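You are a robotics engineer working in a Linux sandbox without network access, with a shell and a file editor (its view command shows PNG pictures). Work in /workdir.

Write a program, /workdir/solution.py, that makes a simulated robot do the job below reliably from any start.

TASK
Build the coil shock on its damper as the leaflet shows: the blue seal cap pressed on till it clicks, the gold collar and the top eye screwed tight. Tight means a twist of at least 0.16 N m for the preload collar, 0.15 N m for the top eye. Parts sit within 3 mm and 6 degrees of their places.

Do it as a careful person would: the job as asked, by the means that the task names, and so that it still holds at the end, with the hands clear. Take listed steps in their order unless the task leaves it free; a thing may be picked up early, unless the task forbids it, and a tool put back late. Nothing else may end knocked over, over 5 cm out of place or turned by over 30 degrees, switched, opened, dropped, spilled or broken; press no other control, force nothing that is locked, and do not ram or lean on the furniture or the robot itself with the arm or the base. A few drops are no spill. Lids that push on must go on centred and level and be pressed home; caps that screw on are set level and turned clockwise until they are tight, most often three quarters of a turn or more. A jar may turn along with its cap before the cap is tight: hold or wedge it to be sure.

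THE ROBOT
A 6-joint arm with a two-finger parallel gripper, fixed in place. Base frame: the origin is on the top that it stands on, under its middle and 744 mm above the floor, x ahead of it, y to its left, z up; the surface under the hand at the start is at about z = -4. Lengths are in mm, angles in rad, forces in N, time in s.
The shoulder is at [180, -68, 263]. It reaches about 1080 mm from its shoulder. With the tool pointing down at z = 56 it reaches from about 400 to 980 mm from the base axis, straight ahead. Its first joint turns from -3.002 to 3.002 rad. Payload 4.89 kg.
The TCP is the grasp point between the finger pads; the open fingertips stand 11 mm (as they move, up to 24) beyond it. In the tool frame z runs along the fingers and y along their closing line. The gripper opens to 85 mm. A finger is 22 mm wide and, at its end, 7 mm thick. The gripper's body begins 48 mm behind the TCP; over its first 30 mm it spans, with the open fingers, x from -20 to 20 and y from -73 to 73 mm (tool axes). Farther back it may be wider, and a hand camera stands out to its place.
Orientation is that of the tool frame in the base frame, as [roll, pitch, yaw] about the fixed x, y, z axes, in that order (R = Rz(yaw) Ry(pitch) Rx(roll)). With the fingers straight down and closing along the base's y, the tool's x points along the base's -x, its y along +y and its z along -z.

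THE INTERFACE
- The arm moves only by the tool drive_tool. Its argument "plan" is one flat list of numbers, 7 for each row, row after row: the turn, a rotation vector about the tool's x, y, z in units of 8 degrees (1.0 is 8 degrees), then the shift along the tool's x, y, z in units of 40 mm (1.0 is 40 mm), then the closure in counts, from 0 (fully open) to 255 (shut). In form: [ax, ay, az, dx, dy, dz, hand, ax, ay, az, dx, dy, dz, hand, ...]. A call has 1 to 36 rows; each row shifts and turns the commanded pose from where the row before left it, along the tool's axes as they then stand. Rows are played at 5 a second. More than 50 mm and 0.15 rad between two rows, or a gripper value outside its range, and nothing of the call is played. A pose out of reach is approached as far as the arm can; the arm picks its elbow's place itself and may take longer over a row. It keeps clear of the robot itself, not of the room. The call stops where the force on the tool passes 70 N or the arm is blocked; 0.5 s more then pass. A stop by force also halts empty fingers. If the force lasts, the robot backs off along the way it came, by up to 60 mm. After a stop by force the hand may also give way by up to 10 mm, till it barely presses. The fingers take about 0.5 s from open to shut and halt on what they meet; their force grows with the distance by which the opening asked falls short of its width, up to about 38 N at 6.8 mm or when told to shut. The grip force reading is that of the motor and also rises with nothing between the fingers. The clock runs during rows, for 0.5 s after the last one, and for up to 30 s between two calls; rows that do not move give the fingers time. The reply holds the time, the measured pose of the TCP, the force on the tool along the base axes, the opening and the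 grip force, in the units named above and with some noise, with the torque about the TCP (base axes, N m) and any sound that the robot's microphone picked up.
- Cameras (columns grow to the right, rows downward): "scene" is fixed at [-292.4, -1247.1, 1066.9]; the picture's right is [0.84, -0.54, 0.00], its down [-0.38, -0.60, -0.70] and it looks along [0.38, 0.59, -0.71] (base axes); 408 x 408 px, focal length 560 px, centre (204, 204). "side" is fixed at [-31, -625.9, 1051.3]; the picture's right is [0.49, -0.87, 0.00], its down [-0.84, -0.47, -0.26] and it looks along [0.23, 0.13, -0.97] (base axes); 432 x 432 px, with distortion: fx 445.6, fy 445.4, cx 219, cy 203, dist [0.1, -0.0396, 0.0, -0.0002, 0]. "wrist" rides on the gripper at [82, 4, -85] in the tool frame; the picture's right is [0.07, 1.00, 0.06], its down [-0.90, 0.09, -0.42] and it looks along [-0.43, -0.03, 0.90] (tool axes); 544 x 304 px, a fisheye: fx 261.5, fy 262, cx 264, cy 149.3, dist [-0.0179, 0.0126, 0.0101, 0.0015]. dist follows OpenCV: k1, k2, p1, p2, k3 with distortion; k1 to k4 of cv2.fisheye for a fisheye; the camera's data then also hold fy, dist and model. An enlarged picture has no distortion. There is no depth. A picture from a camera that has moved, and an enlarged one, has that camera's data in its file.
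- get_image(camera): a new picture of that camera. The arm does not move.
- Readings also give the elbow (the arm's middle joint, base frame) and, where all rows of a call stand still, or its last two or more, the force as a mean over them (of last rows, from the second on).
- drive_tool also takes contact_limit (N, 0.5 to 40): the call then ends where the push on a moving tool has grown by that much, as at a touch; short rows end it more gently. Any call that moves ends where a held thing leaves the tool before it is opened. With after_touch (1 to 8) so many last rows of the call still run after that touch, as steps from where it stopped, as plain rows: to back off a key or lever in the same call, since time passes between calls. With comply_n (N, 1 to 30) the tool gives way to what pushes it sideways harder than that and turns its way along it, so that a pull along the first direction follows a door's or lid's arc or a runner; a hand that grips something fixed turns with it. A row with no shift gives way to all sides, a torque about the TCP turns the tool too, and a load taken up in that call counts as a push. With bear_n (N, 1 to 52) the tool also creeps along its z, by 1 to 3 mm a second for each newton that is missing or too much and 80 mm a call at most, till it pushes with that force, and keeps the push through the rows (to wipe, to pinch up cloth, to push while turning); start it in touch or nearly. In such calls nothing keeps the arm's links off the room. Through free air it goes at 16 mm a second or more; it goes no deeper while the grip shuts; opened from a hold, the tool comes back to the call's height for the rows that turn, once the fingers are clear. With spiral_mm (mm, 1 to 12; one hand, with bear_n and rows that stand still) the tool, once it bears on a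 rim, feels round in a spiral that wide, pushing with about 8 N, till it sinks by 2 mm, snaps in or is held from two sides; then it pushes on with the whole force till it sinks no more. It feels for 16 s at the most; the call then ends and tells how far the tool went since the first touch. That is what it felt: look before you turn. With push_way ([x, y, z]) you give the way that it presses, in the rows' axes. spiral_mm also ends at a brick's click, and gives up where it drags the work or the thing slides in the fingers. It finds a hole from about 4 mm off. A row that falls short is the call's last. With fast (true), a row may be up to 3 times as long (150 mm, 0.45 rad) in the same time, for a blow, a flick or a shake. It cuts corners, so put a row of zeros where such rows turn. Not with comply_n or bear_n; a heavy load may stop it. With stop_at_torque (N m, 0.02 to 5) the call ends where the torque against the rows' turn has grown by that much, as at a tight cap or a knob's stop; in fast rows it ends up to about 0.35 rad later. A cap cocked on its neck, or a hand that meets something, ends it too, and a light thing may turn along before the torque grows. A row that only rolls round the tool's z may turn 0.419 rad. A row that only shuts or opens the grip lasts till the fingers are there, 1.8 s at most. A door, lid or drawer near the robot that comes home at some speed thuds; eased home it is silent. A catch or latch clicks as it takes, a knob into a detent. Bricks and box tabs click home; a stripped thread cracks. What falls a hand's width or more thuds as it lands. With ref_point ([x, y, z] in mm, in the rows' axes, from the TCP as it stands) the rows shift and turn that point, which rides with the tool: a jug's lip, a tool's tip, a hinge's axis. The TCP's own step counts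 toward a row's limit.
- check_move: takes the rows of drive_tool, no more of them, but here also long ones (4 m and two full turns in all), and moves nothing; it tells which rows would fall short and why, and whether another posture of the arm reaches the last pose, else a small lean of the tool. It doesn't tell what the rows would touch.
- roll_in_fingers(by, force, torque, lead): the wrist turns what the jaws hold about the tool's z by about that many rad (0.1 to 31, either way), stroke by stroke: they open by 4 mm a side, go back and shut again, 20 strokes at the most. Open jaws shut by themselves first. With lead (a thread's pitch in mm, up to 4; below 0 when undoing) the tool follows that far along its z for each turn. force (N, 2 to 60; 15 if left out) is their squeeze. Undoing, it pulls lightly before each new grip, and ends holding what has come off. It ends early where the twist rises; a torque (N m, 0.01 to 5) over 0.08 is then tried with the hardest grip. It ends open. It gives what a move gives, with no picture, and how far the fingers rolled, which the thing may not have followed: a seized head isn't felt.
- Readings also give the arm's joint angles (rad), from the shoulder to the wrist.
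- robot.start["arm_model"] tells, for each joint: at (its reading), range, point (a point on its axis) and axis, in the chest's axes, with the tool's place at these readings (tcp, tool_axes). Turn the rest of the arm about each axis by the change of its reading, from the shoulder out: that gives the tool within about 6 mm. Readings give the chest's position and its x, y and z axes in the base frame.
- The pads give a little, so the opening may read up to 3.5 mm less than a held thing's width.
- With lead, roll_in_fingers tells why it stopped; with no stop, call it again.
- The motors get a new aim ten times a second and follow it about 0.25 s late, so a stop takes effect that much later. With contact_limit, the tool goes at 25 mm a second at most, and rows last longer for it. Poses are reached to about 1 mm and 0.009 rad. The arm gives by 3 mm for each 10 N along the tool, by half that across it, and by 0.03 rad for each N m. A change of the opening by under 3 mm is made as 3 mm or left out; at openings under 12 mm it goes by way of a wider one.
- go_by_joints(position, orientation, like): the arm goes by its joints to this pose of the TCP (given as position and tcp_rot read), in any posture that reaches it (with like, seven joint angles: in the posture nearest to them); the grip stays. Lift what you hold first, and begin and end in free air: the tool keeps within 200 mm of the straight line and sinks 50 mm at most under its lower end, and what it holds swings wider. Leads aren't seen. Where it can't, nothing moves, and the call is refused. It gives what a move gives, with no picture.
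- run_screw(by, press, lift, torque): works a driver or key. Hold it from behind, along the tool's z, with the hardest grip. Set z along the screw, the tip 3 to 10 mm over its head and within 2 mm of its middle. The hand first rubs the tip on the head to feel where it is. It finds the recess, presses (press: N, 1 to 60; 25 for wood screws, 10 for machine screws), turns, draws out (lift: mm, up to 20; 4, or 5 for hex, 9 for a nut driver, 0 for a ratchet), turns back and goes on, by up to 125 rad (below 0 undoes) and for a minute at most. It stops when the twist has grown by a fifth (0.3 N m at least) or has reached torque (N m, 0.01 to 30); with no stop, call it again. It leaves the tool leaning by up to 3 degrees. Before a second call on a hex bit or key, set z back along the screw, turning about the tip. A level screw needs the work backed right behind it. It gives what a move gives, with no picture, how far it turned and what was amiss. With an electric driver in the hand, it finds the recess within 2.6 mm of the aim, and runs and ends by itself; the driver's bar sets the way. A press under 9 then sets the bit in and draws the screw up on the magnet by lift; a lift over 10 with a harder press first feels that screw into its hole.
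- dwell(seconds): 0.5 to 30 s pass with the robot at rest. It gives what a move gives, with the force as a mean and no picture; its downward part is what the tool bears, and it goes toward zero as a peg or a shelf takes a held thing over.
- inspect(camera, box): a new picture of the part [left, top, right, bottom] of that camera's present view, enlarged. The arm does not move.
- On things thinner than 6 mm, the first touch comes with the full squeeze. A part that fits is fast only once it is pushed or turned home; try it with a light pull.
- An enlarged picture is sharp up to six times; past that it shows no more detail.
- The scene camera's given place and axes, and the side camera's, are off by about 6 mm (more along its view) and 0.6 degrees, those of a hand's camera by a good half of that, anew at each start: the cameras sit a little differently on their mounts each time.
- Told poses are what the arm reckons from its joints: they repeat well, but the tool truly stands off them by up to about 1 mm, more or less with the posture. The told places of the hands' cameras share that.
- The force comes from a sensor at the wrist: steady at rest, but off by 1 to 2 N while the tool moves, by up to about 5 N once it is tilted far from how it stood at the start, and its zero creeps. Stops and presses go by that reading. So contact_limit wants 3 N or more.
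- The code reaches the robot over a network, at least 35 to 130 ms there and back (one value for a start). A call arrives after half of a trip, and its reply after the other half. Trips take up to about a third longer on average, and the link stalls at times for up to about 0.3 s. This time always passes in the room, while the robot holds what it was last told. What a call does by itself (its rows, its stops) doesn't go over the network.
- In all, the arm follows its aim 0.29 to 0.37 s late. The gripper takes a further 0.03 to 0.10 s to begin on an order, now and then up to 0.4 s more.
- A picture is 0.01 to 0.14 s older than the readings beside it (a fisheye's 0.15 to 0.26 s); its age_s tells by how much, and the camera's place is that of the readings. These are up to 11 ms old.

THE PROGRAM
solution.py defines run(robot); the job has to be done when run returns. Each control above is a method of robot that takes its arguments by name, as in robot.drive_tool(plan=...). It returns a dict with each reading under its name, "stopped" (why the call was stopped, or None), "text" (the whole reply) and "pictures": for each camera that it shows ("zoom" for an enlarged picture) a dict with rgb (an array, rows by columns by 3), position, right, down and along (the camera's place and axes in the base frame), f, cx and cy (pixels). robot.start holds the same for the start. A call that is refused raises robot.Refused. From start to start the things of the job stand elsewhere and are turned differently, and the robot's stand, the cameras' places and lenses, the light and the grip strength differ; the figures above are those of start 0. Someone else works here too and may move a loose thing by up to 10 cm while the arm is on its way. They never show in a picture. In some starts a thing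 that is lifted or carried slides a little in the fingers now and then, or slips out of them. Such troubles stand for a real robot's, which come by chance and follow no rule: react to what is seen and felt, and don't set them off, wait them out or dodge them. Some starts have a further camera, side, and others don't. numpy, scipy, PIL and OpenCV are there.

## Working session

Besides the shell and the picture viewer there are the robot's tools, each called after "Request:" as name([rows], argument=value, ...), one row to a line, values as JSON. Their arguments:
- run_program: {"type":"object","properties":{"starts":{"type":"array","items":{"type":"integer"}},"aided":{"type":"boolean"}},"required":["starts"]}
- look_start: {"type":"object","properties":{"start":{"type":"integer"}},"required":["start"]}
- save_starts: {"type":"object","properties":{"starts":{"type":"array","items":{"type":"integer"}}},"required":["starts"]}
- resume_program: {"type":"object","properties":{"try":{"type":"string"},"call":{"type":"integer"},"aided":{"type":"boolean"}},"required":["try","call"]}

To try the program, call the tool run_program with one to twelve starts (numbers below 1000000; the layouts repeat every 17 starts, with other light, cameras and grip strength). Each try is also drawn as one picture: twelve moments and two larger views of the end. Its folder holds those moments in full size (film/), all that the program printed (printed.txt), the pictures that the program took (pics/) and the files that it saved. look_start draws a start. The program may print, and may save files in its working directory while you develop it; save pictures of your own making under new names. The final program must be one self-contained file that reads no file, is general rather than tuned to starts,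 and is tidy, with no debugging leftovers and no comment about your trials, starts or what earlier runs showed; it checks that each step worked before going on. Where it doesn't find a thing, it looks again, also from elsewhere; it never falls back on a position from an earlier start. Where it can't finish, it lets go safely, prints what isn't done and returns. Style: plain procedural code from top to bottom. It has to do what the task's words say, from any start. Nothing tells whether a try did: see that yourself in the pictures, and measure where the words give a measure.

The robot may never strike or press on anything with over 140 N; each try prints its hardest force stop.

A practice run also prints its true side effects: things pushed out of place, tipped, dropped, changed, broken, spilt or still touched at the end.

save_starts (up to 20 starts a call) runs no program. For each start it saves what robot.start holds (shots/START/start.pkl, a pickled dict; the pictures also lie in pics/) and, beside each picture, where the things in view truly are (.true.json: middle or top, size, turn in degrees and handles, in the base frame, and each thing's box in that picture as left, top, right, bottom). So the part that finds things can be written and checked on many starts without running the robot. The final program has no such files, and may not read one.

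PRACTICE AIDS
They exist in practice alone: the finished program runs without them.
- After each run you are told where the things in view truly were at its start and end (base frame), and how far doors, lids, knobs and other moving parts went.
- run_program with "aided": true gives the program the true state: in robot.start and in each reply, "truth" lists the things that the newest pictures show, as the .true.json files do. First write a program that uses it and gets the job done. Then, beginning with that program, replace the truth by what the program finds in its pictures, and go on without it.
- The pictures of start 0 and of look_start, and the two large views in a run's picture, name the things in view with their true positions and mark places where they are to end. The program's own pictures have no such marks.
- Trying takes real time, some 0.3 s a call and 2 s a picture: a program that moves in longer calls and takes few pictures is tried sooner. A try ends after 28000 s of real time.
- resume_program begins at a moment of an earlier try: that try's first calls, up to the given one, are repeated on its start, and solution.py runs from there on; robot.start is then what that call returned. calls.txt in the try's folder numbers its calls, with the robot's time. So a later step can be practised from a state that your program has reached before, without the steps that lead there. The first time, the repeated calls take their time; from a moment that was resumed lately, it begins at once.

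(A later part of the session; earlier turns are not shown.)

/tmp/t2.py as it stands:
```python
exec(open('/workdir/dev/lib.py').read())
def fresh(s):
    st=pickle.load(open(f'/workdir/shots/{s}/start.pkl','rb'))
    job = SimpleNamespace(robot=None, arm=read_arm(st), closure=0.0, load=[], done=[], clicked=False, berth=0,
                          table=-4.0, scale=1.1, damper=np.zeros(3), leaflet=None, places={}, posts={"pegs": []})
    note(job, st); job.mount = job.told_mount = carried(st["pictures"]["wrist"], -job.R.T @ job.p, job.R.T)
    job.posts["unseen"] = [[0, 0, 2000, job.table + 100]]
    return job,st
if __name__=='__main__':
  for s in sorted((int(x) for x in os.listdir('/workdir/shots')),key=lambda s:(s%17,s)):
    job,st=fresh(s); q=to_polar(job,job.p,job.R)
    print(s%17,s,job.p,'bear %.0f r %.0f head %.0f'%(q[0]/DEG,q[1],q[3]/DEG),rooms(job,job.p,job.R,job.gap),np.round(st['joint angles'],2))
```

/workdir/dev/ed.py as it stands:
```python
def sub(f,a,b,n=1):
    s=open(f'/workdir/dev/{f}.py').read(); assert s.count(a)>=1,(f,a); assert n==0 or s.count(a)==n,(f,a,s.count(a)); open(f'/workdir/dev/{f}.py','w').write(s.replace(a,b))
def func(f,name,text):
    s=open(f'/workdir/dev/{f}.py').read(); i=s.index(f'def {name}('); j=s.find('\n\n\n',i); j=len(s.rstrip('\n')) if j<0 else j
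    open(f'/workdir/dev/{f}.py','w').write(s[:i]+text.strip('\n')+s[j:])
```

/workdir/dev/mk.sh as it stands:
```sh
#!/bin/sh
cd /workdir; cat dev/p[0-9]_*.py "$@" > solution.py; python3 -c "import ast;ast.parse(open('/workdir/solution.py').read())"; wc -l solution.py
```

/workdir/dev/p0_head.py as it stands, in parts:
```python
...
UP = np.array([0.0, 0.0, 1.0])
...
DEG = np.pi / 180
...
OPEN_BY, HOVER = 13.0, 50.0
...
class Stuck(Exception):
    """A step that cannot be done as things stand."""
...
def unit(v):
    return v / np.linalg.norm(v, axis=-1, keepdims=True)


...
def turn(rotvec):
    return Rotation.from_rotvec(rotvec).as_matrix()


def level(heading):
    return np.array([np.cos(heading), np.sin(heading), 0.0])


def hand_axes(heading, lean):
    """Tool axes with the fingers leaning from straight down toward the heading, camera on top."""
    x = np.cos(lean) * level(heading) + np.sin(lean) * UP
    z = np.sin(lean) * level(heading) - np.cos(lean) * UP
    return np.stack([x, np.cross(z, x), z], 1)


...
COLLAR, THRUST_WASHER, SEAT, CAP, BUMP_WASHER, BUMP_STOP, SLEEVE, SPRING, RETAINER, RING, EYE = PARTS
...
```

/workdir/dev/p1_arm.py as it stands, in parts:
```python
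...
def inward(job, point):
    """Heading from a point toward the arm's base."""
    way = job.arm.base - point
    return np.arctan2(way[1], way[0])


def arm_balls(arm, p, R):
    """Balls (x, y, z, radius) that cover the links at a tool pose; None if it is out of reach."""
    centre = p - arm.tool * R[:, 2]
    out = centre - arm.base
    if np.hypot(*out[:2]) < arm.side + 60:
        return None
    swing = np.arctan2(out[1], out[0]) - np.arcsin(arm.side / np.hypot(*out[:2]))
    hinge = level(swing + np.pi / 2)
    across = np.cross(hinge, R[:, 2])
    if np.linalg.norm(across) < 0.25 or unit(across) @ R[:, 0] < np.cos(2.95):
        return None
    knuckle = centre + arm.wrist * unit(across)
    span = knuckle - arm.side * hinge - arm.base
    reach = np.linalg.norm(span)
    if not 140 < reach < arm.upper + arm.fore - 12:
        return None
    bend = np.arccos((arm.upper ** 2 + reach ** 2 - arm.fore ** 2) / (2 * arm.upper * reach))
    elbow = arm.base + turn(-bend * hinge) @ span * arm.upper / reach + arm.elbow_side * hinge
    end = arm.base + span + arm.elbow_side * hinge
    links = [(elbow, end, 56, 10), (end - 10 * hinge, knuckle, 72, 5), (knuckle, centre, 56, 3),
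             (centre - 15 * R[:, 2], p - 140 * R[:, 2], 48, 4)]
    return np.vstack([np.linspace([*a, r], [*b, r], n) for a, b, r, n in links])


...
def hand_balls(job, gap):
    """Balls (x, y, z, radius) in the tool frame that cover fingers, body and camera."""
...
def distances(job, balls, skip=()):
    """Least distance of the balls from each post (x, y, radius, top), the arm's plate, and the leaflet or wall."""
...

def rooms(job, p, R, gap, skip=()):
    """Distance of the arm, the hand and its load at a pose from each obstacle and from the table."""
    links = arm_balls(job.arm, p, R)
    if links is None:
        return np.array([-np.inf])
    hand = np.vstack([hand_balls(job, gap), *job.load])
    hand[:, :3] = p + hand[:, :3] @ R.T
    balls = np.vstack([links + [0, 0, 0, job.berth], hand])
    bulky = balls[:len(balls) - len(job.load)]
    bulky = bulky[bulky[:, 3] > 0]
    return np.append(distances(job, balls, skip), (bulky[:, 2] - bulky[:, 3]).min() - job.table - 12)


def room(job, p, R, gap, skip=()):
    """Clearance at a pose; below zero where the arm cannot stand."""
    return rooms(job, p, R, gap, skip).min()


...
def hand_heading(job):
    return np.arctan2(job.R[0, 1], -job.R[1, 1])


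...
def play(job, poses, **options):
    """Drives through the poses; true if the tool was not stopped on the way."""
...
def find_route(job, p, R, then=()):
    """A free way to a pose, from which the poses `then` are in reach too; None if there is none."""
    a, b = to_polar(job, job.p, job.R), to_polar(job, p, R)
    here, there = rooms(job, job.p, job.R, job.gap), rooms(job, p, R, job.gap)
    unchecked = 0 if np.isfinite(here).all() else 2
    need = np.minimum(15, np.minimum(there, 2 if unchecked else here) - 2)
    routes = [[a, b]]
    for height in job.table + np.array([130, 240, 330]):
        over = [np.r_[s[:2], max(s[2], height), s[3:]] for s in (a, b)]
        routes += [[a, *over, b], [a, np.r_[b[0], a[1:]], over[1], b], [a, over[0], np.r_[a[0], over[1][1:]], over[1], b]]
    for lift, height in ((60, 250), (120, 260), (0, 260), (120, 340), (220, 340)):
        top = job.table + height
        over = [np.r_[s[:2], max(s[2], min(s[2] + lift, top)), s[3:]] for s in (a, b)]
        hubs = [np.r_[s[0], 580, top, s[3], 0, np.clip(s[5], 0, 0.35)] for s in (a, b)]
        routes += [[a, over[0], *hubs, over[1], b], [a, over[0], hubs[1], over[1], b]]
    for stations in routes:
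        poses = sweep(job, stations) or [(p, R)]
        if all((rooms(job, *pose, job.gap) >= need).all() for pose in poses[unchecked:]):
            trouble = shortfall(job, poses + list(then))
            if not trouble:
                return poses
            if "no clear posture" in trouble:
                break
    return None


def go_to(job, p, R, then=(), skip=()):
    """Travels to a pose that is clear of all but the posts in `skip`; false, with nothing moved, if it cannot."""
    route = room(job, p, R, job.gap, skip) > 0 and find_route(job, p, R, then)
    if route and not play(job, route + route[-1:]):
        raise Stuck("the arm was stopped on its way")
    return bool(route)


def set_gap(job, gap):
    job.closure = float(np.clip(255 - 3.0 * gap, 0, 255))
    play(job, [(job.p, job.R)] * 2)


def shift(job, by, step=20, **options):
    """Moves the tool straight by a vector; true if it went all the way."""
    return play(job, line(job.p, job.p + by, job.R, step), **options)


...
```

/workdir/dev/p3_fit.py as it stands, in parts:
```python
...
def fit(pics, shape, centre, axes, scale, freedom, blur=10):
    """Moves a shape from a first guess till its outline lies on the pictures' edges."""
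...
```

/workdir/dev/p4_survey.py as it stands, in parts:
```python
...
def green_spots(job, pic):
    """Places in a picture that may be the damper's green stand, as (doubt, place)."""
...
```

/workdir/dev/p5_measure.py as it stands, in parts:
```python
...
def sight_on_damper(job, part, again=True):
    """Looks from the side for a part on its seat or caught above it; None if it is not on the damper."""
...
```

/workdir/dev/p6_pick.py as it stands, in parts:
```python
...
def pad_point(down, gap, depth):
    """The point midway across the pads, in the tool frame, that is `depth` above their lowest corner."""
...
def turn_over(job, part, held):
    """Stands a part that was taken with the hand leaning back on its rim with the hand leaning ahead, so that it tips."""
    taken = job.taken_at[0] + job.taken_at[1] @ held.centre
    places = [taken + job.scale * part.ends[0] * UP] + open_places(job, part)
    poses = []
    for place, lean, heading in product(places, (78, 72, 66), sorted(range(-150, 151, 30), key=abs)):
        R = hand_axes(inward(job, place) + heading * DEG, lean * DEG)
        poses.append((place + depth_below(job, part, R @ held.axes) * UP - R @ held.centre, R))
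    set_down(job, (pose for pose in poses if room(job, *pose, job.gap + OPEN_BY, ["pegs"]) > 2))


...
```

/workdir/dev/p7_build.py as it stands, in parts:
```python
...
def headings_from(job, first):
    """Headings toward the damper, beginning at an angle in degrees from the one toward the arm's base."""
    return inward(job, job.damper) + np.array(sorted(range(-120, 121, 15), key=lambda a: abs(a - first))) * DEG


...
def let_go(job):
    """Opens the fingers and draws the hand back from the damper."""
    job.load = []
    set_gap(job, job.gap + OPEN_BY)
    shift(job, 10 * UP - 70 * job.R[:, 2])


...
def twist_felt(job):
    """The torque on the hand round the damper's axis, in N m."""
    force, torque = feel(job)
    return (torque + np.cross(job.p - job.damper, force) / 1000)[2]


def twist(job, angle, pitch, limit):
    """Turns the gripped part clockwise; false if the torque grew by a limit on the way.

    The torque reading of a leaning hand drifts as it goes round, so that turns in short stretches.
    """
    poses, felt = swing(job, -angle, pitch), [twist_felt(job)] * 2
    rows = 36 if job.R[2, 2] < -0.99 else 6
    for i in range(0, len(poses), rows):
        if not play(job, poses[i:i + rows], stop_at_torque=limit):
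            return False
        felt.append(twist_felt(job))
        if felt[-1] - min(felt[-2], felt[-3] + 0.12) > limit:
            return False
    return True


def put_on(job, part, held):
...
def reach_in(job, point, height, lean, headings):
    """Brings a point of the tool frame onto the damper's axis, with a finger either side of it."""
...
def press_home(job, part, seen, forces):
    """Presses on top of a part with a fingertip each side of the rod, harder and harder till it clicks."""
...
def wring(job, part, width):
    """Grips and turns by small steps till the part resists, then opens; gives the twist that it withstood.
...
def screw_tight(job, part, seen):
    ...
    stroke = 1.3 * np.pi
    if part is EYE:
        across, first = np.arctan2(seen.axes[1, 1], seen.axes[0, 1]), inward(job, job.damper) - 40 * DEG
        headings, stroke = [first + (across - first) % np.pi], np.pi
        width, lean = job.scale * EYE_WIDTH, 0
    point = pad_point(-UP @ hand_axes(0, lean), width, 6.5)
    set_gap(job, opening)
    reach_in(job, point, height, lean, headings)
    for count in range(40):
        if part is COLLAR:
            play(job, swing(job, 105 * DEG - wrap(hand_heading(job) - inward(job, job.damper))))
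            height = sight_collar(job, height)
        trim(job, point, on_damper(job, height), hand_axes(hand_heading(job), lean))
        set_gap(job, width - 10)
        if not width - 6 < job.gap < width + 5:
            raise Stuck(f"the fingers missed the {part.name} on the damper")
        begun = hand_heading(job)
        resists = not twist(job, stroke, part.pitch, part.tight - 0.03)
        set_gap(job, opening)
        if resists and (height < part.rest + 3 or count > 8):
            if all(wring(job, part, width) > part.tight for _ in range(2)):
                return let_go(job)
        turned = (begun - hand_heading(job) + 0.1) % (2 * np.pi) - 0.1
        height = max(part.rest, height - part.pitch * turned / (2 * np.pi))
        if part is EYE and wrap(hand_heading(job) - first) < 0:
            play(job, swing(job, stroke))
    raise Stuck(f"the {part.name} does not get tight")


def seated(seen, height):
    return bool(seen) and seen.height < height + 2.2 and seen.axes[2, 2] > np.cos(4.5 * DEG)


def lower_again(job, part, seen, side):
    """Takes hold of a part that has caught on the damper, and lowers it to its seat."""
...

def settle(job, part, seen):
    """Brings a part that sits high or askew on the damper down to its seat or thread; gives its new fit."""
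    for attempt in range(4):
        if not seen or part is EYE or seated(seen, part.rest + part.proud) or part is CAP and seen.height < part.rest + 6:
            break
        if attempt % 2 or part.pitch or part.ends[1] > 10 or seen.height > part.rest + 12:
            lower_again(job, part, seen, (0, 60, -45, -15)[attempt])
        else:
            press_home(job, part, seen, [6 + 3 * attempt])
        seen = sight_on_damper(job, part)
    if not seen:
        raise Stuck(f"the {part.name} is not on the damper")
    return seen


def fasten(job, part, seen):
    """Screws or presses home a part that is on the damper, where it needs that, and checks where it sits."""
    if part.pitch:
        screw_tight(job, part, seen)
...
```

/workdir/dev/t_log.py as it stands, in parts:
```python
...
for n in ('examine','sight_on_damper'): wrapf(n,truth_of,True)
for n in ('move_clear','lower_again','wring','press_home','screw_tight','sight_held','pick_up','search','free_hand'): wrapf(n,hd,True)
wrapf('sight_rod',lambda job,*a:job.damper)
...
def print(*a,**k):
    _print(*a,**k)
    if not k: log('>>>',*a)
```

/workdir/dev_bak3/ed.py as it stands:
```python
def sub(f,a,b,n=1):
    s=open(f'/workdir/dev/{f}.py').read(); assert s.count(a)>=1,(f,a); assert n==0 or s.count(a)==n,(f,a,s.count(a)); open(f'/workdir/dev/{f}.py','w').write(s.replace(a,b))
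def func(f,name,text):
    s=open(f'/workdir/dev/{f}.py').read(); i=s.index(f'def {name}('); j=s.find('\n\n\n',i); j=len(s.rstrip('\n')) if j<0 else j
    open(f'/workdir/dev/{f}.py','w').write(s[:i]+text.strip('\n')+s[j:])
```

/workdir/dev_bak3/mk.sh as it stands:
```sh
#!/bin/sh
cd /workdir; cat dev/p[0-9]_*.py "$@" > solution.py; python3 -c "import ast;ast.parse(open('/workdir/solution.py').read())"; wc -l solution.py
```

View /workdir/runs/034_start55/film.png

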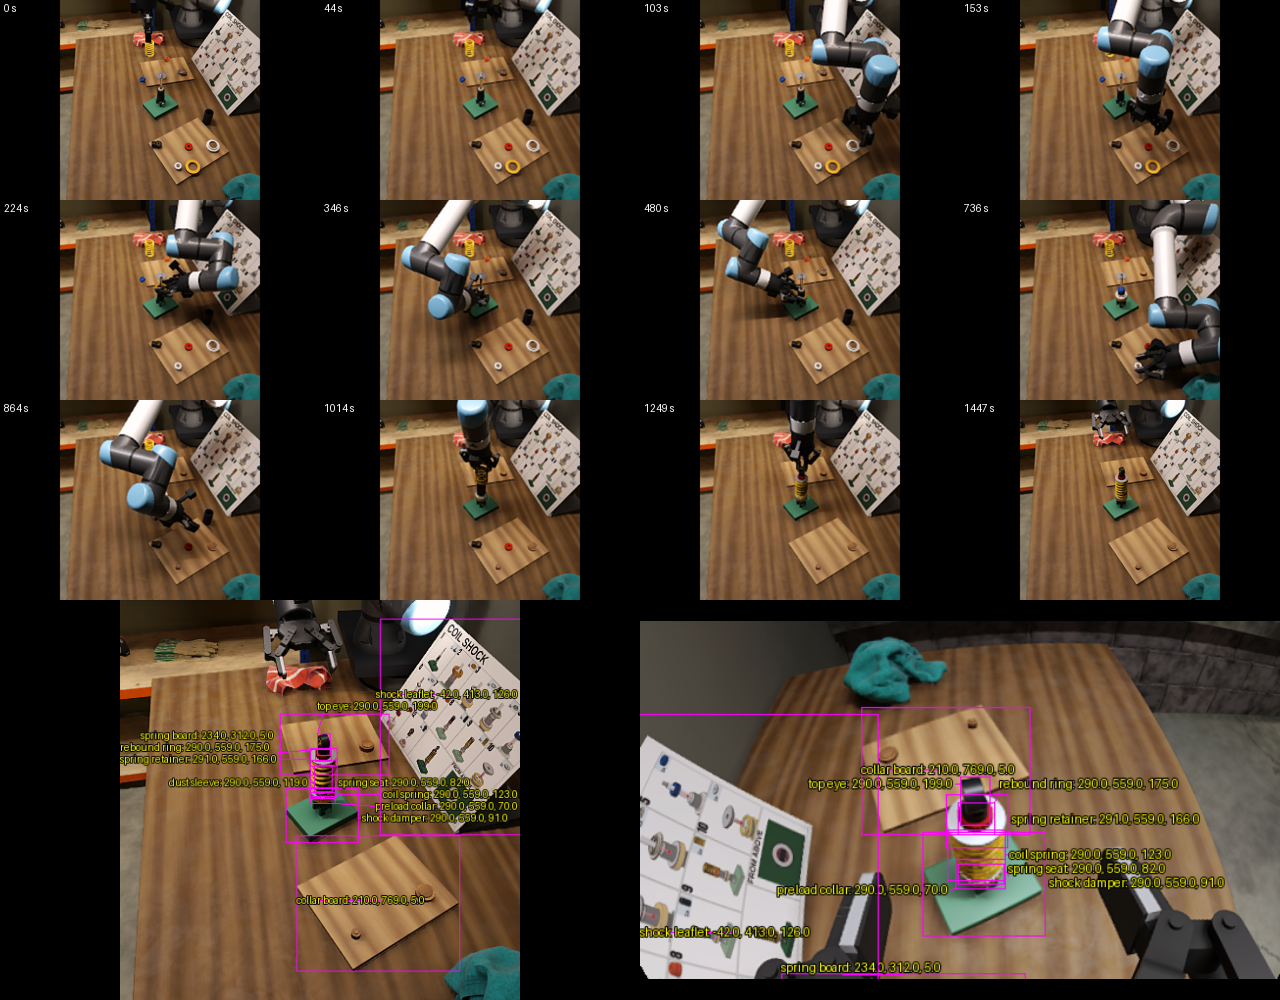

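```bash
cd /workdir; python3 - <<'EOF'
import cv2,glob,numpy as np
fs=sorted(glob.glob('runs/034_start55/film/*.png')); ims=[cv2.imread(f,0).astype(np.float32) for f in fs]; h,w=ims[0].shape
a=ims[0][int(.08*h):int(.45*h),int(.8*w):]
for f,i in zip(fs,ims): print(f[-12:],np.round(cv2.phaseCorrelate(a.copy(),i[int(.08*h):int(.45*h),int(.8*w):].copy())[0],2),end='; ')
print(h,w)
EOF
cat > /tmp/e3.py <<'EOF'
exec(open('/workdir/dev/ed.py').read())
func('p1_arm','arm_balls','''
def arm_balls(arm, p, R):
    """Balls (x, y, z, radius) that cover the links at a tool pose, and a margin that is below zero out of reach."""
    centre = p - arm.tool * R[:, 2]
    out = centre - arm.base
    swing = np.arctan2(out[1], out[0]) - np.arcsin(min(arm.side / np.hypot(*out[:2]), 1))
    hinge = level(swing + np.pi / 2)
    across = np.cross(hinge, R[:, 2]) + 1e-9
    knuckle = centre + arm.wrist * unit(across)
    span = knuckle - arm.side * hinge - arm.base
    reach = np.linalg.norm(span)
    roll = np.arccos(np.clip(unit(across) @ R[:, 0], -1, 1))
    margin = min(np.hypot(*out[:2]) - arm.side - 60, reach - 140, arm.upper + arm.fore - 12 - reach,
                 100 * (np.linalg.norm(across) - 0.25), 100 * (2.95 - roll))
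    bend = np.arccos(np.clip((arm.upper ** 2 + reach ** 2 - arm.fore ** 2) / (2 * arm.upper * reach), -1, 1))
    elbow = arm.base + turn(-bend * hinge) @ span * arm.upper / reach + arm.elbow_side * hinge
    end = arm.base + span + arm.elbow_side * hinge
    links = [(elbow, end, 56, 10), (end - 10 * hinge, knuckle, 72, 5), (knuckle, centre, 56, 3),
             (centre - 15 * R[:, 2], p - 140 * R[:, 2], 48, 4)]
    return np.vstack([np.linspace([*a, r], [*b, r], n) for a, b, r, n in links]), 20 * margin
''')
func('p1_arm','rooms','''
def rooms(job, p, R, gap, skip=()):
    """Distance of the arm, the hand and its load at a pose from each obstacle, the table and the end of its reach."""
    links, margin = arm_balls(job.arm, p, R)
    hand = np.vstack([hand_balls(job, gap), *job.load])
    hand[:, :3] = p + hand[:, :3] @ R.T
    balls = np.vstack([links + [0, 0, 0, job.berth], hand])
    bulky = balls[:len(balls) - len(job.load)]
    bulky = bulky[bulky[:, 3] > 0]
    return np.r_[distances(job, balls, skip), (bulky[:, 2] - bulky[:, 3]).min() - job.table - 12, margin]
''')
sub('p1_arm','''    here, there = rooms(job, job.p, job.R, job.gap), rooms(job, p, R, job.gap)
    unchecked = 0 if np.isfinite(here).all() else 2
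    need = np.minimum(15, np.minimum(there, 2 if unchecked else here) - 2)
''','''    need = np.minimum(15, np.minimum(rooms(job, job.p, job.R, job.gap), rooms(job, p, R, job.gap)) - 2)
''')
sub('p1_arm','for pose in poses[unchecked:]','for pose in poses')
func('p1_arm','go_to','''
def go_to(job, p, R, then=(), skip=()):
    """Travels to a pose that is clear of all but the posts in `skip`; false, with nothing moved, if it cannot.

    It goes slowly and by feel till the leaflet, and with it the wall, has been found.
    """
    route = room(job, p, R, job.gap, skip) > 0 and find_route(job, p, R, then)
    if route and not play(job, route + route[-1:], **({} if job.leaflet else {"contact_limit": 15})):
        raise Stuck("the arm was stopped on its way")
    return bool(route)
''')
func('p7_build','twist','''
def twist(job, angle, pitch, limit):
    """Turns the gripped part clockwise; false if the torque grew by a limit on the way.

    The torque reading of a leaning hand drifts as it goes round: the lower the limit, the shorter each stretch.
    """
    poses, felt = swing(job, -angle, pitch), [twist_felt(job)] * 2
    rows = 36 if job.R[2, 2] < -0.99 else int(limit / 0.08)
    for i in range(0, len(poses), rows):
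        if not play(job, poses[i:i + rows], stop_at_torque=limit):
            return False
        felt.append(twist_felt(job))
        if felt[-1] - min(felt[-2], felt[-3] + limit / 3) > limit:
            return False
    return True
''')
sub('p7_build','''    for count in range(40):
        if part is COLLAR:
''','''    resists = False
    for _ in range(40):
        if part is COLLAR and not resists:
''')
sub('p7_build','''        begun = hand_heading(job)
        resists = not twist(job, stroke, part.pitch, part.tight - 0.03)
        set_gap(job, opening)
        if resists and (height < part.rest + 3 or count > 8):
            if all(wring(job, part, width) > part.tight for _ in range(2)):
                return let_go(job)
''','''        begun, nearly = hand_heading(job), part is EYE or height < part.rest + 2.5
        resists = not twist(job, stroke, part.pitch, part.tight - 0.03 if nearly else 0.5)
        set_gap(job, opening)
        if resists and all(wring(job, part, width) > part.tight for _ in range(2)):
            return let_go(job)
''')
sub('p7_build','''def settle(job, part, seen):''','''def centre_spring(job, seen):
    """Squeezes the spring onto the rod's axis, so that a retainer that rests askew on its top coil drops into it."""
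    width, lean, axis = 2 * job.scale * SPRING.hold[0], 54 * DEG, seen.axes[:, 2]
    headings = sorted(headings_from(job, 0), key=lambda heading: abs(level(heading) @ axis))
    set_gap(job, width + OPEN_BY + 4)
    reach_in(job, pad_point(-UP @ hand_axes(0, lean), width, 11), SPRING.rest + 10, lean, headings)
    set_gap(job, width - 5)
    shift(job, -0.8 * np.sign(job.R[:, 1] @ axis) * job.R[:, 1], 0.2)
    let_go(job)


def settle(job, part, seen):''')
func('p7_build','settle','''
def settle(job, part, seen):
    """Brings a part that sits high or askew on the damper down to its seat or thread; gives its new fit."""
    for attempt in range(4):
        if not seen or part is EYE or seated(seen, part.rest + part.proud) or part is CAP and seen.height < part.rest + 6:
            break
        caught = seen.height > part.rest + 12
        if part is RETAINER and not caught and attempt < 2:
            centre_spring(job, seen)
        elif attempt % 2 or part.pitch or part.ends[1] > 10 or caught:
            lower_again(job, part, seen, (0, 60, -45, -15)[attempt])
        else:
            press_home(job, part, seen, [6 + 3 * attempt])
        seen = sight_on_damper(job, part)
    if not seen:
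        raise Stuck(f"the {part.name} is not on the damper")
    return seen
''')
sub('t_log',"'move_clear','lower_again',","'move_clear','centre_spring','lower_again',")
EOF
python3 /tmp/e3.py && dev/mk.sh dev/t_log.py; grep -n "arm_balls" dev/p*.py
cat > /tmp/t3.py <<'EOF'
__name__='x'
exec(open('/tmp/t2.py').read())
shortfall=lambda job,poses:''
import json
for s in sorted((int(x) for x in os.listdir('/workdir/shots')),key=lambda s:(s%17,s)):
    job,st=fresh(s)
    spots = sorted((spot for pic in st["pictures"].values() for spot in green_spots(job, pic)), key=lambda spot: spot[0])
    point=spots[0][1]
    job.p[2]=max(job.p[2],job.table+300)
    out = (point - job.arm.base) * [1, 1, 0]
    place = point - out + unit(out) * np.clip(np.linalg.norm(out), 420, 700); place[2] = job.table + 460
    o=[]
    for h in (-60,0,60):
        R = hand_axes(inward(job, point) + h * DEG, 22 * DEG); r=find_route(job,place - R @ job.mount["position"], R)
        o.append(len(r) if r else None)
    print(s,o,end='; ')
EOF
python3 /tmp/t3.py
```

```text
lm/00_0s.png [0. 0.]; m/01_44s.png [0.2  0.19]; /02_103s.png [0.21 0.2 ]; /03_153s.png [0.22 0.15]; /04_224s.png [0.2  0.23]; /05_346s.png [0.2 0.2]; /06_480s.png [0.2  0.19]; /07_736s.png [0.2  0.19]; /08_864s.png [-0.94  0.44]; 09_1014s.png [-0.92  0.5 ]; 10_1249s.png [-0.91  0.41]; 11_1447s.png [-0.89  0.4 ]; 400 640
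1789 solution.py
dev/p1_arm.py:24:def arm_balls(arm, p, R):
dev/p1_arm.py:91:    links, margin = arm_balls(job.arm, p, R)
0 [39, 32, 25]; 17 [44, 36, 30]; 1 [20, 11, 5]; 18 [20, 11, 4]; 2 [17, 9, 7]; 19 [17, 8, 5]; 3 [11, 13, 22]; 20 [5, 13, 22]; 4 [14, 15, 20]; 21 [7, 11, 20]; 5 [40, 34, 26]; 22 [21, 16, 14]; 6 [19, 10, 8]; 23 [19, 13, 14]; 7 [18, 9, 4]; 24 [18, 13, 14]; 8 [20, 11, 10]; 25 [20, 11, 6]; 999999 [20, 11, 4]; 9 [20, 12, 11]; 26 [21, 12, 8]; 10 [18, 12, 11]; 27 [18, 9, 4]; 777777 [18, 9, 4]; 11 [17, 8, 4]; 28 [17, 11, 10]; 12 [19, 12, 10]; 29 [19, 11, 6]; 13 [15, 15, 15]; 30 [16, 15, 15]; 500000 [16, 11, 9]; 14 [22, 13, 5]; 31 [22, 13, 5]; 15 [17, 12, 11]; 32 [17, 8, 7]; 16 [21, 12, 11]; 33 [21, 12, 4]; 67 [43, 36, 31]; 
```

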